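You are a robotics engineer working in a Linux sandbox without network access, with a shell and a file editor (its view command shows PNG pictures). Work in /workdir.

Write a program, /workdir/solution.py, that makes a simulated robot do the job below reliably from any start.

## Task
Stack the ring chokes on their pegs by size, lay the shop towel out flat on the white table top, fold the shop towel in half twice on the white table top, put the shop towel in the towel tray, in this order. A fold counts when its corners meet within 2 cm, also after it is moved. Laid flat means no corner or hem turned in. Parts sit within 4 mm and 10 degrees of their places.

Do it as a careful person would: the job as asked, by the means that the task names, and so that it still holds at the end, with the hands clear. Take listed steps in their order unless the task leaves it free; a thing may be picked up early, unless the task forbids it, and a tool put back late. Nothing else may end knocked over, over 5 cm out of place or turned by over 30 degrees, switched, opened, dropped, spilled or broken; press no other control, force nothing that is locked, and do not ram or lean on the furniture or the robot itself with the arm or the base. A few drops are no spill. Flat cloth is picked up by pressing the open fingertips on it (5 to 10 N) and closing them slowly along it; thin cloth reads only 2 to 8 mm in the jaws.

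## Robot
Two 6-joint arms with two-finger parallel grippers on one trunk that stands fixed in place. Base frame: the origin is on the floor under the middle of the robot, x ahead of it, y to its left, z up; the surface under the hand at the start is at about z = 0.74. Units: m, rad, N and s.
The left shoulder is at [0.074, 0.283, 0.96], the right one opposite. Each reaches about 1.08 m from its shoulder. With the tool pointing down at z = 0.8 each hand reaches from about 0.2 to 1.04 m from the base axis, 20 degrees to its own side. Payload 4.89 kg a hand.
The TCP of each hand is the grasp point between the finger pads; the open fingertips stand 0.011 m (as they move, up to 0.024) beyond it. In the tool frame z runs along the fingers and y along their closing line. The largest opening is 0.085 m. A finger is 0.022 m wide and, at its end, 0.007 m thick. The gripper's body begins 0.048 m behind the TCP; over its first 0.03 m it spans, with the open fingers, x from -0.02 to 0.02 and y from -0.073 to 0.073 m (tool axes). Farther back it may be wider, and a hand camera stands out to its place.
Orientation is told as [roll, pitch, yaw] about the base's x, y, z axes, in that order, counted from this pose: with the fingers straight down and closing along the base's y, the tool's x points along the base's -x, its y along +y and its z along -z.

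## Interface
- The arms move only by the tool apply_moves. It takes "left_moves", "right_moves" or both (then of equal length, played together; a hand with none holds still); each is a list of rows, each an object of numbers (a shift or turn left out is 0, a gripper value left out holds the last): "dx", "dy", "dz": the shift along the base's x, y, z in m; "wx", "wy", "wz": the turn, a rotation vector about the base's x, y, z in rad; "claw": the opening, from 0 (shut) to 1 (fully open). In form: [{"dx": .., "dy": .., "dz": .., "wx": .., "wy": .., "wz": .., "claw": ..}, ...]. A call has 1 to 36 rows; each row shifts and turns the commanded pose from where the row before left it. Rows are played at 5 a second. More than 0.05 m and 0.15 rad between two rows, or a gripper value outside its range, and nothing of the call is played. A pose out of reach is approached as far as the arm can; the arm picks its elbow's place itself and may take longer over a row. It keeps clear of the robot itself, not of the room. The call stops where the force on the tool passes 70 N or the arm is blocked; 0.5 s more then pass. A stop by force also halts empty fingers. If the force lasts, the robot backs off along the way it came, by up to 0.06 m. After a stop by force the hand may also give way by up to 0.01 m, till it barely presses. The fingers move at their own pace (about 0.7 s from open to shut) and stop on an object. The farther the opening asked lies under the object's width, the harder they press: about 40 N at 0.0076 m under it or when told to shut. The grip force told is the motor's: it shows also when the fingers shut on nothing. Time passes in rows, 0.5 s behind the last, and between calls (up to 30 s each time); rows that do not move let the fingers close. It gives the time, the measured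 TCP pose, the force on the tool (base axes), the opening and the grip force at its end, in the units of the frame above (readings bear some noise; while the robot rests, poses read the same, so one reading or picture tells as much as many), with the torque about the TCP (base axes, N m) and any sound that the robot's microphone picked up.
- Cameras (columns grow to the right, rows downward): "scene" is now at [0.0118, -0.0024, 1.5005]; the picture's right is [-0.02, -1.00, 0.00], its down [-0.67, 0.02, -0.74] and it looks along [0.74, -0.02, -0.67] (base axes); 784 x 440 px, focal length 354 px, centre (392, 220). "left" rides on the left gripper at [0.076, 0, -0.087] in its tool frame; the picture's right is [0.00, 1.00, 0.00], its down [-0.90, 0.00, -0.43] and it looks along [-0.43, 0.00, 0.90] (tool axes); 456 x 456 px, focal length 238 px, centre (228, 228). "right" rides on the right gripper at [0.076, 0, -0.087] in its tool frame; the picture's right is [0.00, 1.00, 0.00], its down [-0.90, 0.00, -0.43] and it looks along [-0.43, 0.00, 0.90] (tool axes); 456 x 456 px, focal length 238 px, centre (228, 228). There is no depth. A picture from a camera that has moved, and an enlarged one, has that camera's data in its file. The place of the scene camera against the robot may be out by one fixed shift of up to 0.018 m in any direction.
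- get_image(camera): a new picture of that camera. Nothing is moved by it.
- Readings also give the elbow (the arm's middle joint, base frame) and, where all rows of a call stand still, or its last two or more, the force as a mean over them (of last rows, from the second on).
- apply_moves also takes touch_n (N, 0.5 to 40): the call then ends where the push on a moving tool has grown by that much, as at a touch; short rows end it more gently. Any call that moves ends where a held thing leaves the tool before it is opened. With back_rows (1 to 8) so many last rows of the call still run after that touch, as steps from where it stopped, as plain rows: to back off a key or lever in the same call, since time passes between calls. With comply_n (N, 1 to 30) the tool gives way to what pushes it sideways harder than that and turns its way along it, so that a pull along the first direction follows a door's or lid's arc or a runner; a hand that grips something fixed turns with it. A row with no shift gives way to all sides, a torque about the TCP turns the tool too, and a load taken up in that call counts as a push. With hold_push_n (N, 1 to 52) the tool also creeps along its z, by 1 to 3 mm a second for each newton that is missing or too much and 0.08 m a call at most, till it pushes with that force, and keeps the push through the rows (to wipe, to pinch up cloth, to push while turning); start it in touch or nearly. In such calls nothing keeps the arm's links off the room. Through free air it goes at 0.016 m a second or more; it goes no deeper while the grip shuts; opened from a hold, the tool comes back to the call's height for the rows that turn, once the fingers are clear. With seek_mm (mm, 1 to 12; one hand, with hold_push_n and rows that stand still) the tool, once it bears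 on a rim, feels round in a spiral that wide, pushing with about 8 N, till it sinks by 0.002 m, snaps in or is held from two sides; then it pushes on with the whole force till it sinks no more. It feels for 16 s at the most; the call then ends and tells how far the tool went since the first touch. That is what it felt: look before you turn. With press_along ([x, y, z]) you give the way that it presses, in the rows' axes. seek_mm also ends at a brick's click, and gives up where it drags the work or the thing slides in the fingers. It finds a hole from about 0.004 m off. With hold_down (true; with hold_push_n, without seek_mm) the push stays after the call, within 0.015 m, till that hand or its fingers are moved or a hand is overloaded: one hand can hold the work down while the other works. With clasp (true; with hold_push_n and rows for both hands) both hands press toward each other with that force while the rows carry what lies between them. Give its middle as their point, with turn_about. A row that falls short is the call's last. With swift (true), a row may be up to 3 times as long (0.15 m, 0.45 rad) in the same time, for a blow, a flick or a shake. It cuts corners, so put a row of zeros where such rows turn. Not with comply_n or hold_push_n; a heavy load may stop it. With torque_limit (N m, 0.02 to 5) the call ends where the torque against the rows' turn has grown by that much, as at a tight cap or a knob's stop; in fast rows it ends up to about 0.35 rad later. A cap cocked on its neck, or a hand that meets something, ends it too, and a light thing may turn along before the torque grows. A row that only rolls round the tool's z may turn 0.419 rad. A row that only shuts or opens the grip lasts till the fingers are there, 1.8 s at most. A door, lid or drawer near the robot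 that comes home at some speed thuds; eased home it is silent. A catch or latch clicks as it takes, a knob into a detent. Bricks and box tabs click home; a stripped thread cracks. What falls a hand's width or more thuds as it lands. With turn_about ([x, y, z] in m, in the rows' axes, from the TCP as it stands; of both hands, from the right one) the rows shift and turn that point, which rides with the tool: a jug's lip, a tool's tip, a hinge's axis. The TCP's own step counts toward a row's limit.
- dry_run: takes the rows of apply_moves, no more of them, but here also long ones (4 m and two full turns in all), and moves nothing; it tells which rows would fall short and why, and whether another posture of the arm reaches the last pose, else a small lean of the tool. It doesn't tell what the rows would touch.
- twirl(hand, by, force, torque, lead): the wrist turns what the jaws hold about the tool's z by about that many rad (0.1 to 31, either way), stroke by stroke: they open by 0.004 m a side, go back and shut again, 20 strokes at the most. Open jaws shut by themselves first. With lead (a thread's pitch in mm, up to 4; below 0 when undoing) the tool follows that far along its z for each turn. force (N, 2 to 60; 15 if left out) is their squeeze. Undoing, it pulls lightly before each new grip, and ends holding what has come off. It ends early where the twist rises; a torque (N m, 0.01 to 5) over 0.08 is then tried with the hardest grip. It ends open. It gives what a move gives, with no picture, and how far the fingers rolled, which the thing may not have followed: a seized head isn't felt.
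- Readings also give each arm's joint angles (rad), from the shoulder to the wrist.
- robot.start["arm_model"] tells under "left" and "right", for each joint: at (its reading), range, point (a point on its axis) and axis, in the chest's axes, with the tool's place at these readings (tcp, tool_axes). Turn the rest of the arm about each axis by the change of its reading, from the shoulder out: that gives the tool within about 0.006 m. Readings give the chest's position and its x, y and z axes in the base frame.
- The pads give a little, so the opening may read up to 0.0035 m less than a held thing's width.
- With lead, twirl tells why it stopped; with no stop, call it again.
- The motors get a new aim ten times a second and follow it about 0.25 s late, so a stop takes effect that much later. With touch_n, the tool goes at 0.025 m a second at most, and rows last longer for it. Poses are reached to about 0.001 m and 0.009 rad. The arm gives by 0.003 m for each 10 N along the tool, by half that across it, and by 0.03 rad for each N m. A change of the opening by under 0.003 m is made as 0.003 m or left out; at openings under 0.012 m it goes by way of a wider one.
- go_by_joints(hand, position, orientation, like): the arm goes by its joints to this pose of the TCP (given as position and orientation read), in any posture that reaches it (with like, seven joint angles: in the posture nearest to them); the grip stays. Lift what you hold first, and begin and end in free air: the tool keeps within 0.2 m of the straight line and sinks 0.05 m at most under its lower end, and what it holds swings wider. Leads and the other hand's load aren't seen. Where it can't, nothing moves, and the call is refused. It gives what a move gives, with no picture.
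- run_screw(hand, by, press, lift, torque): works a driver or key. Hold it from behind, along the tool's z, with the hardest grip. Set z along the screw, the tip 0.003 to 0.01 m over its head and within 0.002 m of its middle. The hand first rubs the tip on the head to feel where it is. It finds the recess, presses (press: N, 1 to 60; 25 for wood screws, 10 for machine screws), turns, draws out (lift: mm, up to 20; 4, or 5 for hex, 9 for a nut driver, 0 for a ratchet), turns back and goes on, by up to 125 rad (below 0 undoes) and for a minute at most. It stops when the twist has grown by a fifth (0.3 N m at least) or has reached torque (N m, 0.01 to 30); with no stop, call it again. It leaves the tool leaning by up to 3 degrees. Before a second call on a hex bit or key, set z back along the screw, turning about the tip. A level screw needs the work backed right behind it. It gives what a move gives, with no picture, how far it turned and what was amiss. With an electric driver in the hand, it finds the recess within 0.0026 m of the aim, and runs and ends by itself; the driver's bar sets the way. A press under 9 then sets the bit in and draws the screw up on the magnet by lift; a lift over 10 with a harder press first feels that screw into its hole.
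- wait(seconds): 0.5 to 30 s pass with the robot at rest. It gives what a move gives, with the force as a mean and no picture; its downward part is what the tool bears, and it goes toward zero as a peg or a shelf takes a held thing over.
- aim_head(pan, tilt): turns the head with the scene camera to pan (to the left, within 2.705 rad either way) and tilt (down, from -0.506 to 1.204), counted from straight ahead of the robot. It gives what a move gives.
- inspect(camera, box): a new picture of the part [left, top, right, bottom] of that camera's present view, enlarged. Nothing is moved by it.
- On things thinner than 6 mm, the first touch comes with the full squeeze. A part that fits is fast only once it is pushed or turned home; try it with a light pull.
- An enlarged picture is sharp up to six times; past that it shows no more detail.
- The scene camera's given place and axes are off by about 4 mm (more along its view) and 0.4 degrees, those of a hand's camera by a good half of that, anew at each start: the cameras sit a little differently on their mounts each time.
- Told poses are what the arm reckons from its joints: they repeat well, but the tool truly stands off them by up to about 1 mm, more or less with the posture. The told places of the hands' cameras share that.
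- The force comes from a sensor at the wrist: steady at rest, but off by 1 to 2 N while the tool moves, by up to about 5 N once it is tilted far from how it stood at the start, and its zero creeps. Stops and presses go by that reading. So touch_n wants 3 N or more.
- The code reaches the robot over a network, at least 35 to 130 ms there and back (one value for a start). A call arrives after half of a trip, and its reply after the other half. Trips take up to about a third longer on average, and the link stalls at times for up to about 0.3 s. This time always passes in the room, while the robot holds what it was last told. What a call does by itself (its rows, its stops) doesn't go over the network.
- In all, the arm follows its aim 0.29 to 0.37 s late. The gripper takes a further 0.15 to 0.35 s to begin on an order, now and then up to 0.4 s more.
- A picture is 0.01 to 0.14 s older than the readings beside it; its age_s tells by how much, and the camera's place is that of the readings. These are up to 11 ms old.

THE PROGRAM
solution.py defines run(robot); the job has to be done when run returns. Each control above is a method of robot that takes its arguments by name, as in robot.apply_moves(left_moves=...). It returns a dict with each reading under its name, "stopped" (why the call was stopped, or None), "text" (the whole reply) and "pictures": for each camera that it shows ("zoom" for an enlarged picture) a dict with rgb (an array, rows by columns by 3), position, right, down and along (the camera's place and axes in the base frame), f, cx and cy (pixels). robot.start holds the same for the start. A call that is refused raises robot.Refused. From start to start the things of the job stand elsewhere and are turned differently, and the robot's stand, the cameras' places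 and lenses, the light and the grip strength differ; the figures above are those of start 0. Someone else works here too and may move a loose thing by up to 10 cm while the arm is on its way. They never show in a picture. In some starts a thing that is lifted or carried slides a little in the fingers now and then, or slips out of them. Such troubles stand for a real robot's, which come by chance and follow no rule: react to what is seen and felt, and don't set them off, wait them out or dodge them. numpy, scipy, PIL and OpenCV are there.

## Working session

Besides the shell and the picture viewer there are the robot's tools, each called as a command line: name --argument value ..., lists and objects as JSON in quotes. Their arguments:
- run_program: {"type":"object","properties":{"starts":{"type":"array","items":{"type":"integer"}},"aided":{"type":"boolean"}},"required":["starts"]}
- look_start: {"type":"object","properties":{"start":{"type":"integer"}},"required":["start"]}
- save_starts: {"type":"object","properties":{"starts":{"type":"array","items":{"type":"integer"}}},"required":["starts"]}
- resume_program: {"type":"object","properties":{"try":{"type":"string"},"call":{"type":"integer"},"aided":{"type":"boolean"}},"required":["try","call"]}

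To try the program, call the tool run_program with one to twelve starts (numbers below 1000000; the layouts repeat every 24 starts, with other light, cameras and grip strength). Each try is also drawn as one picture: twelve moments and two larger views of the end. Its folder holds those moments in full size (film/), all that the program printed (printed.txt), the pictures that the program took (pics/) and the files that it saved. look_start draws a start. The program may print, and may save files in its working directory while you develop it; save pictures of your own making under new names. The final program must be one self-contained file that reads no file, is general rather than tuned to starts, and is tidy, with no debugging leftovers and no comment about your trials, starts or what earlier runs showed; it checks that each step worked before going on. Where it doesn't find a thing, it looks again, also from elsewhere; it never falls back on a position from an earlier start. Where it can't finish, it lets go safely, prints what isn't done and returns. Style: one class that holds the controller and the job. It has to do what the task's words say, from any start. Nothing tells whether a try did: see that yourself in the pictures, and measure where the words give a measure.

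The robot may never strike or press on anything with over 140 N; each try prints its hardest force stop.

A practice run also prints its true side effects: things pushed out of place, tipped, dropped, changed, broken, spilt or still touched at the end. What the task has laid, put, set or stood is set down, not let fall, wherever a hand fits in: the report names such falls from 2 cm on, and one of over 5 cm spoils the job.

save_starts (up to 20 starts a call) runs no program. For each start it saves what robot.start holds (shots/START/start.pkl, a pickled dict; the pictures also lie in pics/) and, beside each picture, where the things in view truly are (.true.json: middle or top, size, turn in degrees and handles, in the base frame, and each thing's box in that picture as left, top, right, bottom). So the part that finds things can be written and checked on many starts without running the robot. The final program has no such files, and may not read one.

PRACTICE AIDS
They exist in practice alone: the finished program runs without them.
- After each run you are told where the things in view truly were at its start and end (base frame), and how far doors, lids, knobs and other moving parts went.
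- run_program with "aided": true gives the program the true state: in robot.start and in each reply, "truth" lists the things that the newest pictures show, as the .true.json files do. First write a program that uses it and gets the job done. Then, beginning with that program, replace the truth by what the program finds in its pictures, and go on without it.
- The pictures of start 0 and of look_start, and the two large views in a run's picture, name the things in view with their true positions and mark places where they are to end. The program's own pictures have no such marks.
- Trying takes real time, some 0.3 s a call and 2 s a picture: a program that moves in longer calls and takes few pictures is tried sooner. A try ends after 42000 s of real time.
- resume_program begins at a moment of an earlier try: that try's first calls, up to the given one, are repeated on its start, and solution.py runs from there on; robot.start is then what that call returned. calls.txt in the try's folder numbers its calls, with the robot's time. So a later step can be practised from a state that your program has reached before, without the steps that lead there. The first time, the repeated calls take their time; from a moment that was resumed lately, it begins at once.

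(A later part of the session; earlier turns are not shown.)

run_program --starts '[1,12,0,2,3,5,7,8,9,13,14,16]' --aided true

```text
start 1: the program ran to its end; ended at 720 s after 361 calls; force stops 0; side effects: none; picture: runs/033_start1/film.png
truly, at the start (base frame, m): large ring choke middle [0.63, 0.366, 0.749], turned -155.0 degrees; large ring choke middle [0.758, 0.3, 0.749], turned -113.0 degrees; large ring choke middle [0.874, 0.083, 0.749], turned 127.0 degrees; medium ring choke middle [0.66, 0.263, 0.748], turned 169.0 degrees; medium ring choke middle [0.788, 0.036, 0.748], turned -74.0 degrees; medium ring choke middle [0.912, 0.418, 0.748], turned 142.0 degrees; small ring choke middle [0.708, 0.035, 0.746], turned -167.0 degrees; small ring choke middle [0.785, 0.432, 0.746], turned 108.0 degrees; small ring choke middle [0.762, 0.222, 0.746], turned -146.0 degrees; shop towel middle [0.813, -0.123, 0.747], its own corners [[0.66, 0.015, 0.741], [0.637, -0.218, 0.741], [0.959, -0.277, 0.741], [0.988, -0.056, 0.741]], 45% lying open; white table top top [0.89, -0.13, 0.74], turned -90.0 degrees; towel tray top [0.795, -0.535, 0.744], turned -90.0 degrees
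truly, at the end (base frame, m): large ring choke middle [0.921, 0.309, 0.802], turned -156.0 degrees; large ring choke middle [0.921, 0.31, 0.784], turned -113.0 degrees; large ring choke middle [0.921, 0.309, 0.767], turned 126.0 degrees; medium ring choke middle [0.921, 0.239, 0.797], turned 168.0 degrees; medium ring choke middle [0.921, 0.239, 0.781], turned -73.0 degrees; medium ring choke middle [0.921, 0.239, 0.766], turned 141.0 degrees; small ring choke middle [0.92, 0.178, 0.789], turned -165.0 degrees; small ring choke middle [0.92, 0.179, 0.764], turned 102.0 degrees; small ring choke middle [0.92, 0.178, 0.777], turned -146.0 degrees; shop towel middle [0.795, -0.535, 0.748], its own corners [[0.707, -0.649, 0.746], [0.713, -0.648, 0.745], [0.718, -0.652, 0.749], [0.72, -0.643, 0.748]], 26% lying open; white table top top [0.89, -0.13, 0.74], turned -90.0 degrees; towel tray top [0.794, -0.537, 0.744], turned -90.0 degrees; towel tray middle [0.794, -0.537, 0.757], turned -90.0 degrees
The job is done.

start 12: the program ran to its end; ended at 692 s after 363 calls; force stops 0; side effects: none; picture: runs/033_start12/film.png
truly, at the start (base frame, m): large ring choke middle [0.652, 0.371, 0.749], turned -78.0 degrees; large ring choke middle [0.735, 0.246, 0.749], turned -69.0 degrees; large ring choke middle [0.784, 0.124, 0.749], turned 151.0 degrees; medium ring choke middle [0.642, 0.234, 0.748], turned -81.0 degrees; medium ring choke middle [0.753, 0.04, 0.748], turned -172.0 degrees; medium ring choke middle [0.816, 0.343, 0.748], turned -74.0 degrees; small ring choke middle [0.653, 0.167, 0.746], turned 36.0 degrees; small ring choke middle [0.737, 0.381, 0.746], turned -95.0 degrees; small ring choke middle [0.82, 0.229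, 0.746], turned -113.0 degrees; shop towel middle [0.825, -0.192, 0.746], its own corners [[0.622, -0.159, 0.741], [0.731, -0.37, 0.741], [1.031, -0.237, 0.741], [0.935, -0.04, 0.741]], 46% lying open; white table top top [0.89, -0.13, 0.74], turned -90.0 degrees; towel tray top [0.795, -0.535, 0.744], turned -90.0 degrees
truly, at the end (base frame, m): large ring choke middle [0.92, 0.309, 0.802], turned -78.0 degrees; large ring choke middle [0.92, 0.309, 0.784], turned -70.0 degrees; large ring choke middle [0.92, 0.309, 0.767], turned 152.0 degrees; medium ring choke middle [0.92, 0.239, 0.797], turned -81.0 degrees; medium ring choke middle [0.92, 0.239, 0.781], turned -172.0 degrees; medium ring choke middle [0.92, 0.239, 0.766], turned -74.0 degrees; small ring choke middle [0.919, 0.179, 0.789], turned 36.0 degrees; small ring choke middle [0.919, 0.179, 0.777], turned -90.0 degrees; small ring choke middle [0.921, 0.18, 0.764], turned -114.0 degrees; shop towel middle [0.795, -0.538, 0.748], its own corners [[0.705, -0.656, 0.746], [0.716, -0.653, 0.745], [0.715, -0.647, 0.751], [0.717, -0.646, 0.75]], 26% lying open; white table top top [0.89, -0.13, 0.74], turned -90.0 degrees; towel tray top [0.796, -0.539, 0.744], turned -90.0 degrees; towel tray middle [0.796, -0.539, 0.757], turned -90.0 degrees
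The job is done.

start 0: the program ran to its end; ended at 737 s after 374 calls; force stops 0; side effects: none; picture: runs/033_start0/film.png
truly, at the start (base frame, m): large ring choke middle [0.66, 0.425, 0.749], turned 59.0 degrees; large ring choke middle [0.755, 0.327, 0.749], turned -101.0 degrees; large ring choke middle [0.776, 0.099, 0.749], turned -94.0 degrees; medium ring choke middle [0.668, 0.302, 0.748], turned -71.0 degrees; medium ring choke middle [0.684, 0.082, 0.748], turned -166.0 degrees; medium ring choke middle [0.979, 0.407, 0.748], turned 124.0 degrees; small ring choke middle [0.643, 0.179, 0.746], turned -84.0 degrees; small ring choke middle [0.78, 0.436, 0.746], turned -174.0 degrees; small ring choke middle [0.809, 0.217, 0.746], turned -11.0 degrees; shop towel middle [0.862, -0.163, 0.746], its own corners [[0.658, -0.142, 0.741], [0.777, -0.345, 0.741], [1.069, -0.196, 0.741], [0.963, -0.005, 0.741]], 46% lying open; white table top top [0.89, -0.13, 0.74], turned -90.0 degrees; towel tray top [0.795, -0.535, 0.744], turned -90.0 degrees
truly, at the end (base frame, m): large ring choke middle [0.919, 0.309, 0.802], turned 53.0 degrees; large ring choke middle [0.921, 0.309, 0.784], turned -100.0 degrees; large ring choke middle [0.921, 0.309, 0.767], turned -90.0 degrees; medium ring choke middle [0.921, 0.239, 0.797], turned -71.0 degrees; medium ring choke middle [0.921, 0.239, 0.781], turned -161.0 degrees; medium ring choke middle [0.92, 0.239, 0.766], turned 115.0 degrees; small ring choke middle [0.92, 0.179, 0.789], turned -91.0 degrees; small ring choke middle [0.92, 0.179, 0.777], turned -177.0 degrees; small ring choke middle [0.919, 0.179, 0.764], turned -13.0 degrees; shop towel middle [0.788, -0.536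, 0.748], its own corners [[0.701, -0.657, 0.746], [0.708, -0.644, 0.745], [0.708, -0.646, 0.75], [0.708, -0.647, 0.749]], 27% lying open; white table top top [0.89, -0.13, 0.74], turned -90.0 degrees; towel tray top [0.793, -0.536, 0.744], turned -90.0 degrees; towel tray middle [0.793, -0.536, 0.757], turned -90.0 degrees
The job is done.

start 2: the program ran to its end; ended at 735 s after 369 calls; force stops 0; side effects: none; picture: runs/033_start2/film.png
truly, at the start (base frame, m): large ring choke middle [0.67, 0.418, 0.749], turned -149.0 degrees; large ring choke middle [0.725, 0.254, 0.749], turned -30.0 degrees; large ring choke middle [0.836, 0.14, 0.749], turned -113.0 degrees; medium ring choke middle [0.663, 0.341, 0.748], turned 97.0 degrees; medium ring choke middle [0.78, 0.046, 0.748], turned -114.0 degrees; medium ring choke middle [0.827, 0.349, 0.748], turned 35.0 degrees; small ring choke middle [0.633, 0.065, 0.746], turned -54.0 degrees; small ring choke middle [0.818, 0.426, 0.746], turned 112.0 degrees; small ring choke middle [0.76, 0.177, 0.746], turned -42.0 degrees; shop towel middle [0.798, -0.127, 0.746], its own corners [[0.622, -0.022, 0.741], [0.644, -0.256, 0.741], [0.972, -0.247, 0.742], [0.957, -0.028, 0.741]], 45% lying open; white table top top [0.89, -0.13, 0.74], turned -90.0 degrees; towel tray top [0.795, -0.535, 0.744], turned -90.0 degrees; towel tray middle [0.795, -0.535, 0.757], turned -90.0 degrees
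truly, at the end (base frame, m): large ring choke middle [0.92, 0.309, 0.802], turned -149.0 degrees; large ring choke middle [0.921, 0.309, 0.784], turned -30.0 degrees; large ring choke middle [0.92, 0.309, 0.767], turned -74.0 degrees; medium ring choke middle [0.921, 0.24, 0.797], turned 96.0 degrees; medium ring choke middle [0.92, 0.24, 0.781], turned -113.0 degrees; medium ring choke middle [0.92, 0.239, 0.766], turned 5.0 degrees; small ring choke middle [0.919, 0.179, 0.789], turned -54.0 degrees; small ring choke middle [0.919, 0.179, 0.764], turned 112.0 degrees; small ring choke middle [0.92, 0.179, 0.777], turned -42.0 degrees; shop towel middle [0.792, -0.539, 0.748], its own corners [[0.7, -0.653, 0.745], [0.714, -0.652, 0.745], [0.706, -0.649, 0.75], [0.711, -0.649, 0.749]], 27% lying open; white table top top [0.89, -0.13, 0.74], turned -90.0 degrees; towel tray top [0.795, -0.538, 0.744], turned -90.0 degrees; towel tray middle [0.795, -0.538, 0.757], turned -90.0 degrees
The job is done.

start 3: the program ran to its end; ended at 688 s after 353 calls; force stops 0; side effects: none; picture: runs/033_start3/film.png
truly, at the start (base frame, m): large ring choke middle [0.65, 0.452, 0.749], turned 166.0 degrees; large ring choke middle [0.82, 0.327, 0.749], turned -83.0 degrees; large ring choke middle [0.739, 0.07, 0.749], turned -51.0 degrees; medium ring choke middle [0.647, 0.37, 0.748], turned -44.0 degrees; medium ring choke middle [0.746, 0.186, 0.748], turned -67.0 degrees; medium ring choke middle [0.829, 0.411, 0.748], turned 34.0 degrees; small ring choke middle [0.651, 0.132, 0.746], turned -77.0 degrees; small ring choke middle [0.737, 0.292, 0.746], turned -118.0 degrees; small ring choke middle [0.814, 0.231, 0.746], turned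 -66.0 degrees; shop towel middle [0.901, -0.111, 0.746], its own corners [[0.751, 0.03, 0.741], [0.721, -0.201, 0.741], [1.046, -0.26, 0.741], [1.077, -0.047, 0.741]], 45% lying open; white table top top [0.89, -0.13, 0.74], turned -90.0 degrees; towel tray top [0.795, -0.535, 0.744], turned -90.0 degrees
truly, at the end (base frame, m): large ring choke middle [0.92, 0.309, 0.802], turned 162.0 degrees; large ring choke middle [0.921, 0.309, 0.767], turned -33.0 degrees; large ring choke middle [0.921, 0.309, 0.784], turned -71.0 degrees; medium ring choke middle [0.921, 0.239, 0.797], turned -45.0 degrees; medium ring choke middle [0.921, 0.238, 0.781], turned -66.0 degrees; small ring choke middle [0.919, 0.178, 0.789], turned -78.0 degrees; small ring choke middle [0.92, 0.178, 0.777], turned -120.0 degrees; small ring choke middle [0.92, 0.179, 0.764], turned -66.0 degrees; shop towel middle [0.799, -0.539, 0.748], its own corners [[0.709, -0.655, 0.746], [0.719, -0.652, 0.745], [0.718, -0.649, 0.752], [0.722, -0.648, 0.75]], 27% lying open; white table top top [0.89, -0.13, 0.74], turned -90.0 degrees; towel tray top [0.795, -0.537, 0.744], turned -90.0 degrees; towel tray middle [0.795, -0.537, 0.757], turned -90.0 degrees
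The job is done.

start 5: the program ran to its end; ended at 763 s after 357 calls; force stops 0; side effects: none; picture: runs/033_start5/film.png
truly, at the start (base frame, m): large ring choke middle [0.659, 0.383, 0.749], turned -88.0 degrees; large ring choke middle [0.747, 0.268, 0.749], turned -85.0 degrees; large ring choke middle [0.819, 0.127, 0.749], turned -131.0 degrees; medium ring choke middle [0.65, 0.274, 0.748], turned -107.0 degrees; medium ring choke middle [0.723, 0.09, 0.748], turned 102.0 degrees; medium ring choke middle [0.829, 0.376, 0.748], turned 36.0 degrees; small ring choke middle [0.647, 0.165, 0.746], turned 93.0 degrees; small ring choke middle [0.753, 0.394, 0.746], turned 5.0 degrees; small ring choke middle [0.844, 0.305, 0.746], turned -35.0 degrees; shop towel middle [0.848, -0.108, 0.747], its own corners [[0.674, 0.0, 0.741], [0.693, -0.236, 0.741], [1.019, -0.232, 0.743], [1.008, -0.011, 0.741]], 45% lying open; white table top top [0.89, -0.13, 0.74], turned -90.0 degrees; towel tray top [0.795, -0.535, 0.744], turned -90.0 degrees
truly, at the end (base frame, m): large ring choke middle [0.92, 0.309, 0.802], turned -90.0 degrees; large ring choke middle [0.92, 0.309, 0.784], turned -86.0 degrees; large ring choke middle [0.92, 0.309, 0.767], turned -122.0 degrees; medium ring choke middle [0.92, 0.24, 0.797], turned -107.0 degrees; medium ring choke middle [0.919, 0.239, 0.781], turned 89.0 degrees; medium ring choke middle [0.92, 0.239, 0.766], turned 17.0 degrees; small ring choke middle [0.92, 0.179, 0.789], turned 90.0 degrees; small ring choke middle [0.921, 0.179, 0.777], turned 6.0 degrees; small ring choke middle [0.919, 0.179, 0.764], turned 54.0 degrees; shop towel middle [0.791, -0.532, 0.748], its own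 corners [[0.705, -0.645, 0.746], [0.712, -0.647, 0.745], [0.711, -0.651, 0.749], [0.713, -0.637, 0.749]], 27% lying open; white table top top [0.89, -0.13, 0.74], turned -90.0 degrees; towel tray top [0.795, -0.535, 0.744], turned -90.0 degrees; towel tray middle [0.795, -0.535, 0.757], turned -90.0 degrees
The job is done.

start 7: the program ran to its end; ended at 709 s after 365 calls; force stops 0; side effects: none; picture: runs/033_start7/film.png
truly, at the start (base frame, m): large ring choke middle [0.656, 0.341, 0.749], turned -97.0 degrees; large ring choke middle [0.825, 0.204, 0.749], turned -165.0 degrees; large ring choke middle [0.836, 0.093, 0.749], turned 21.0 degrees; medium ring choke middle [0.66, 0.259, 0.748], turned 176.0 degrees; medium ring choke middle [0.677, 0.019, 0.748], turned -119.0 degrees; medium ring choke middle [0.886, 0.408, 0.748], turned -111.0 degrees; small ring choke middle [0.665, 0.131, 0.746], turned -150.0 degrees; small ring choke middle [0.736, 0.322, 0.746], turned -117.0 degrees; small ring choke middle [0.829, 0.316, 0.746], turned 40.0 degrees; shop towel middle [0.796, -0.106, 0.746], its own corners [[0.601, -0.043, 0.741], [0.675, -0.267, 0.741], [0.992, -0.183, 0.741], [0.928, 0.026, 0.741]], 46% lying open; white table top top [0.89, -0.13, 0.74], turned -90.0 degrees; towel tray top [0.795, -0.535, 0.744], turned -90.0 degrees
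truly, at the end (base frame, m): large ring choke middle [0.92, 0.309, 0.802], turned -96.0 degrees; large ring choke middle [0.92, 0.308, 0.784], turned -105.0 degrees; large ring choke middle [0.92, 0.308, 0.767], turned 18.0 degrees; medium ring choke middle [0.92, 0.239, 0.797], turned 176.0 degrees; medium ring choke middle [0.919, 0.239, 0.781], turned -126.0 degrees; medium ring choke middle [0.92, 0.239, 0.766], turned -101.0 degrees; small ring choke middle [0.92, 0.179, 0.789], turned -150.0 degrees; small ring choke middle [0.92, 0.178, 0.777], turned -116.0 degrees; small ring choke middle [0.919, 0.178, 0.764], turned 99.0 degrees; shop towel middle [0.798, -0.539, 0.748], its own corners [[0.707, -0.655, 0.745], [0.718, -0.653, 0.745], [0.717, -0.651, 0.751], [0.721, -0.648, 0.749]], 27% lying open; white table top top [0.89, -0.13, 0.74], turned -90.0 degrees; towel tray top [0.795, -0.537, 0.744], turned -90.0 degrees; towel tray middle [0.795, -0.537, 0.757], turned -90.0 degrees
The job is done.

start 8: the program ran to its end; ended at 755 s after 388 calls; force stops 0; side effects: none; picture: runs/033_start8/film.png
truly, at the start (base frame, m): large ring choke middle [0.728, 0.455, 0.749], turned 13.0 degrees; large ring choke middle [0.705, 0.231, 0.749], turned -48.0 degrees; large ring choke middle [0.743, 0.03, 0.749], turned -52.0 degrees; medium ring choke middle [0.622, 0.201, 0.748], turned 9.0 degrees; medium ring choke middle [0.825, 0.13, 0.748], turned -72.0 degrees; medium ring choke middle [0.832, 0.31, 0.748], turned -9.0 degrees; small ring choke middle [0.711, 0.111, 0.746], turned 103.0 degrees; small ring choke middle [0.681, 0.367, 0.746], turned -5.0 degrees; small ring choke middle [0.828, 0.239, 0.746],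 turned 20.0 degrees; shop towel middle [0.877, -0.164, 0.746], its own corners [[0.681, -0.103, 0.741], [0.758, -0.327, 0.741], [1.074, -0.239, 0.742], [1.007, -0.031, 0.741]], 45% lying open; white table top top [0.89, -0.13, 0.74], turned -90.0 degrees; towel tray top [0.795, -0.535, 0.744], turned -90.0 degrees
truly, at the end (base frame, m): large ring choke middle [0.921, 0.31, 0.784], turned 16.0 degrees; large ring choke middle [0.92, 0.309, 0.802], turned -52.0 degrees; large ring choke middle [0.919, 0.309, 0.767], turned -53.0 degrees; medium ring choke middle [0.92, 0.239, 0.797], turned 20.0 degrees; medium ring choke middle [0.919, 0.239, 0.766], turned -54.0 degrees; medium ring choke middle [0.919, 0.239, 0.781], turned 60.0 degrees; small ring choke middle [0.919, 0.179, 0.777], turned 102.0 degrees; small ring choke middle [0.919, 0.179, 0.789], turned -11.0 degrees; small ring choke middle [0.92, 0.18, 0.764], turned 90.0 degrees; shop towel middle [0.798, -0.539, 0.748], its own corners [[0.708, -0.659, 0.746], [0.718, -0.653, 0.745], [0.72, -0.65, 0.751], [0.722, -0.65, 0.749]], 27% lying open; white table top top [0.89, -0.13, 0.74], turned -90.0 degrees; towel tray top [0.795, -0.538, 0.744], turned -90.0 degrees; towel tray middle [0.795, -0.538, 0.757], turned -90.0 degrees
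The job is done.

start 9: the program ran to its end; ended at 754 s after 379 calls; force stops 0; side effects: none; picture: runs/033_start9/film.png
truly, at the start (base frame, m): large ring choke middle [0.674, 0.416, 0.749], turned -27.0 degrees; large ring choke middle [0.78, 0.309, 0.749], turned 155.0 degrees; large ring choke middle [0.864, 0.106, 0.749], turned -104.0 degrees; medium ring choke middle [0.7, 0.319, 0.748], turned -95.0 degrees; medium ring choke middle [0.779, 0.178, 0.748], turned -88.0 degrees; medium ring choke middle [0.944, 0.416, 0.748], turned -73.0 degrees; small ring choke middle [0.665, 0.049, 0.746], turned 4.0 degrees; small ring choke middle [0.771, 0.377, 0.746], turned -180.0 degrees; small ring choke middle [0.856, 0.253, 0.746], turned -158.0 degrees; shop towel middle [0.821, -0.153, 0.746], its own corners [[0.628, -0.082, 0.741], [0.694, -0.309, 0.741], [1.013, -0.237, 0.741], [0.958, -0.026, 0.741]], 46% lying open; white table top top [0.89, -0.13, 0.74], turned -90.0 degrees; towel tray top [0.795, -0.535, 0.744], turned -90.0 degrees; towel tray middle [0.795, -0.535, 0.757], turned -90.0 degrees
truly, at the end (base frame, m): large ring choke middle [0.92, 0.308, 0.802], turned -24.0 degrees; large ring choke middle [0.919, 0.309, 0.784], turned 154.0 degrees; large ring choke middle [0.919, 0.309, 0.767], turned -104.0 degrees; medium ring choke middle [0.92, 0.239, 0.797], turned -89.0 degrees; medium ring choke middle [0.921, 0.239, 0.781], turned -89.0 degrees; medium ring choke middle [0.92, 0.239, 0.766], turned -62.0 degrees; small ring choke middle [0.919, 0.179, 0.789], turned 4.0 degrees; small ring choke middle [0.919, 0.179, 0.764], turned -180.0 degrees; small ring choke middle [0.92, 0.178, 0.777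], turned 113.0 degrees; shop towel middle [0.796, -0.538, 0.748], its own corners [[0.706, -0.652, 0.746], [0.714, -0.652, 0.745], [0.715, -0.651, 0.75], [0.717, -0.641, 0.749]], 26% lying open; white table top top [0.89, -0.13, 0.74], turned -90.0 degrees; towel tray top [0.795, -0.538, 0.744], turned -90.0 degrees; towel tray middle [0.795, -0.538, 0.757], turned -90.0 degrees
The job is done.

start 13: the program ran to its end; ended at 740 s after 383 calls; force stops 0; side effects: none; picture: runs/033_start13/film.png
truly, at the start (base frame, m): large ring choke middle [0.696, 0.44, 0.749], turned -43.0 degrees; large ring choke middle [0.732, 0.289, 0.749], turned 160.0 degrees; large ring choke middle [0.773, 0.081, 0.749], turned -112.0 degrees; medium ring choke middle [0.646, 0.333, 0.748], turned 157.0 degrees; medium ring choke middle [0.76, 0.206, 0.748], turned -176.0 degrees; medium ring choke middle [0.818, 0.321, 0.748], turned -87.0 degrees; small ring choke middle [0.644, 0.045, 0.746], turned -60.0 degrees; small ring choke middle [0.854, 0.404, 0.746], turned 29.0 degrees; small ring choke middle [0.842, 0.258, 0.746], turned -79.0 degrees; shop towel middle [0.838, -0.106, 0.746], its own corners [[0.643, -0.043, 0.741], [0.716, -0.266, 0.741], [1.034, -0.183, 0.741], [0.97, 0.025, 0.741]], 46% lying open; white table top top [0.89, -0.13, 0.74], turned -90.0 degrees; towel tray top [0.795, -0.535, 0.744], turned -90.0 degrees; towel tray middle [0.795, -0.535, 0.757], turned -90.0 degrees
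truly, at the end (base frame, m): large ring choke middle [0.92, 0.31, 0.802], turned -46.0 degrees; large ring choke middle [0.92, 0.308, 0.784], turned 161.0 degrees; large ring choke middle [0.92, 0.309, 0.767], turned -116.0 degrees; medium ring choke middle [0.919, 0.239, 0.797], turned 162.0 degrees; medium ring choke middle [0.92, 0.239, 0.781], turned -170.0 degrees; medium ring choke middle [0.921, 0.24, 0.766], turned -90.0 degrees; small ring choke middle [0.919, 0.179, 0.789], turned -55.0 degrees; small ring choke middle [0.919, 0.179, 0.764], turned 29.0 degrees; small ring choke middle [0.919, 0.179, 0.777], turned 1.0 degrees; shop towel middle [0.798, -0.54, 0.748], its own corners [[0.707, -0.655, 0.745], [0.715, -0.655, 0.745], [0.721, -0.652, 0.752], [0.723, -0.647, 0.75]], 27% lying open; white table top top [0.89, -0.13, 0.74], turned -90.0 degrees; towel tray top [0.797, -0.538, 0.744], turned -90.0 degrees; towel tray middle [0.797, -0.538, 0.757], turned -90.0 degrees
The job is done.

start 14: the program ran to its end; ended at 787 s after 376 calls; force stops 0; side effects: none; picture: runs/033_start14/film.png
truly, at the start (base frame, m): large ring choke middle [0.666, 0.373, 0.749], turned -99.0 degrees; large ring choke middle [0.71, 0.279, 0.749], turned -67.0 degrees; large ring choke middle [0.788, 0.141, 0.749], turned -58.0 degrees; medium ring choke middle [0.62, 0.29, 0.748], turned -2.0 degrees; medium ring choke middle [0.683, 0.197, 0.748], turned -163.0 degrees; medium ring choke middle [0.856, 0.444, 0.748], turned 131.0 degrees; small ring choke middle [0.707, 0.059, 0.746], turned -147.0 degrees; small ring choke middle [0.76, 0.406, 0.746], turned 157.0 degrees; small ring choke middle [0.821, 0.271, 0.746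], turned -73.0 degrees; shop towel middle [0.842, -0.153, 0.746], its own corners [[0.636, -0.152, 0.741], [0.774, -0.342, 0.741], [1.052, -0.168, 0.741], [0.927, 0.012, 0.741]], 46% lying open; white table top top [0.89, -0.13, 0.74], turned -90.0 degrees; towel tray top [0.795, -0.535, 0.744], turned -90.0 degrees
truly, at the end (base frame, m): large ring choke middle [0.92, 0.308, 0.802], turned -98.0 degrees; large ring choke middle [0.921, 0.309, 0.784], turned -66.0 degrees; large ring choke middle [0.92, 0.308, 0.767], turned -56.0 degrees; medium ring choke middle [0.921, 0.239, 0.797], turned -8.0 degrees; medium ring choke middle [0.92, 0.239, 0.781], turned -163.0 degrees; medium ring choke middle [0.921, 0.239, 0.766], turned 126.0 degrees; small ring choke middle [0.919, 0.179, 0.789], turned -147.0 degrees; small ring choke middle [0.919, 0.179, 0.777], turned 160.0 degrees; small ring choke middle [0.919, 0.179, 0.764], turned -83.0 degrees; shop towel middle [0.797, -0.542, 0.748], its own corners [[0.71, -0.659, 0.746], [0.719, -0.66, 0.745], [0.717, -0.655, 0.75], [0.721, -0.648, 0.749]], 27% lying open; white table top top [0.89, -0.13, 0.74], turned -90.0 degrees; towel tray top [0.797, -0.538, 0.744], turned -90.0 degrees; towel tray middle [0.797, -0.538, 0.757], turned -90.0 degrees
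The job is done.

start 16: the program ran to its end; ended at 712 s after 358 calls; force stops 0; side effects: none; picture: runs/033_start16/film.png
truly, at the start (base frame, m): large ring choke middle [0.657, 0.394, 0.749], turned -148.0 degrees; large ring choke middle [0.743, 0.261, 0.749], turned 16.0 degrees; large ring choke middle [0.814, 0.03, 0.749], turned -120.0 degrees; medium ring choke middle [0.642, 0.278, 0.748], turned -96.0 degrees; medium ring choke middle [0.729, 0.13, 0.748], turned -109.0 degrees; medium ring choke middle [0.832, 0.35, 0.748], turned -53.0 degrees; small ring choke middle [0.692, 0.041, 0.746], turned 82.0 degrees; small ring choke middle [0.738, 0.367, 0.746], turned 13.0 degrees; small ring choke middle [0.806, 0.173, 0.746], turned -33.0 degrees; shop towel middle [0.844, -0.107, 0.746], its own corners [[0.65, -0.038, 0.741], [0.718, -0.265, 0.741], [1.038, -0.185, 0.741], [0.98, 0.021, 0.741]], 45% lying open; white table top top [0.89, -0.13, 0.74], turned -90.0 degrees; towel tray top [0.795, -0.535, 0.744], turned -90.0 degrees
truly, at the end (base frame, m): large ring choke middle [0.92, 0.308, 0.802], turned -150.0 degrees; large ring choke middle [0.92, 0.308, 0.784], turned 16.0 degrees; large ring choke middle [0.92, 0.308, 0.767], turned -122.0 degrees; medium ring choke middle [0.921, 0.239, 0.797], turned -97.0 degrees; medium ring choke middle [0.92, 0.239, 0.781], turned -110.0 degrees; medium ring choke middle [0.92, 0.239, 0.766], turned 5.0 degrees; small ring choke middle [0.921, 0.178, 0.789], turned 81.0 degrees; small ring choke middle [0.92, 0.178, 0.777], turned 13.0 degrees; small ring choke middle [0.92, 0.179, 0.764], turned -34.0 degrees; shop towel middle [0.793, -0.539, 0.748], its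 own corners [[0.706, -0.66, 0.745], [0.716, -0.654, 0.745], [0.714, -0.649, 0.75], [0.716, -0.65, 0.749]], 26% lying open; white table top top [0.89, -0.13, 0.74], turned -90.0 degrees; towel tray top [0.795, -0.538, 0.744], turned -90.0 degrees; towel tray middle [0.795, -0.538, 0.757], turned -90.0 degrees
The job is done.
```

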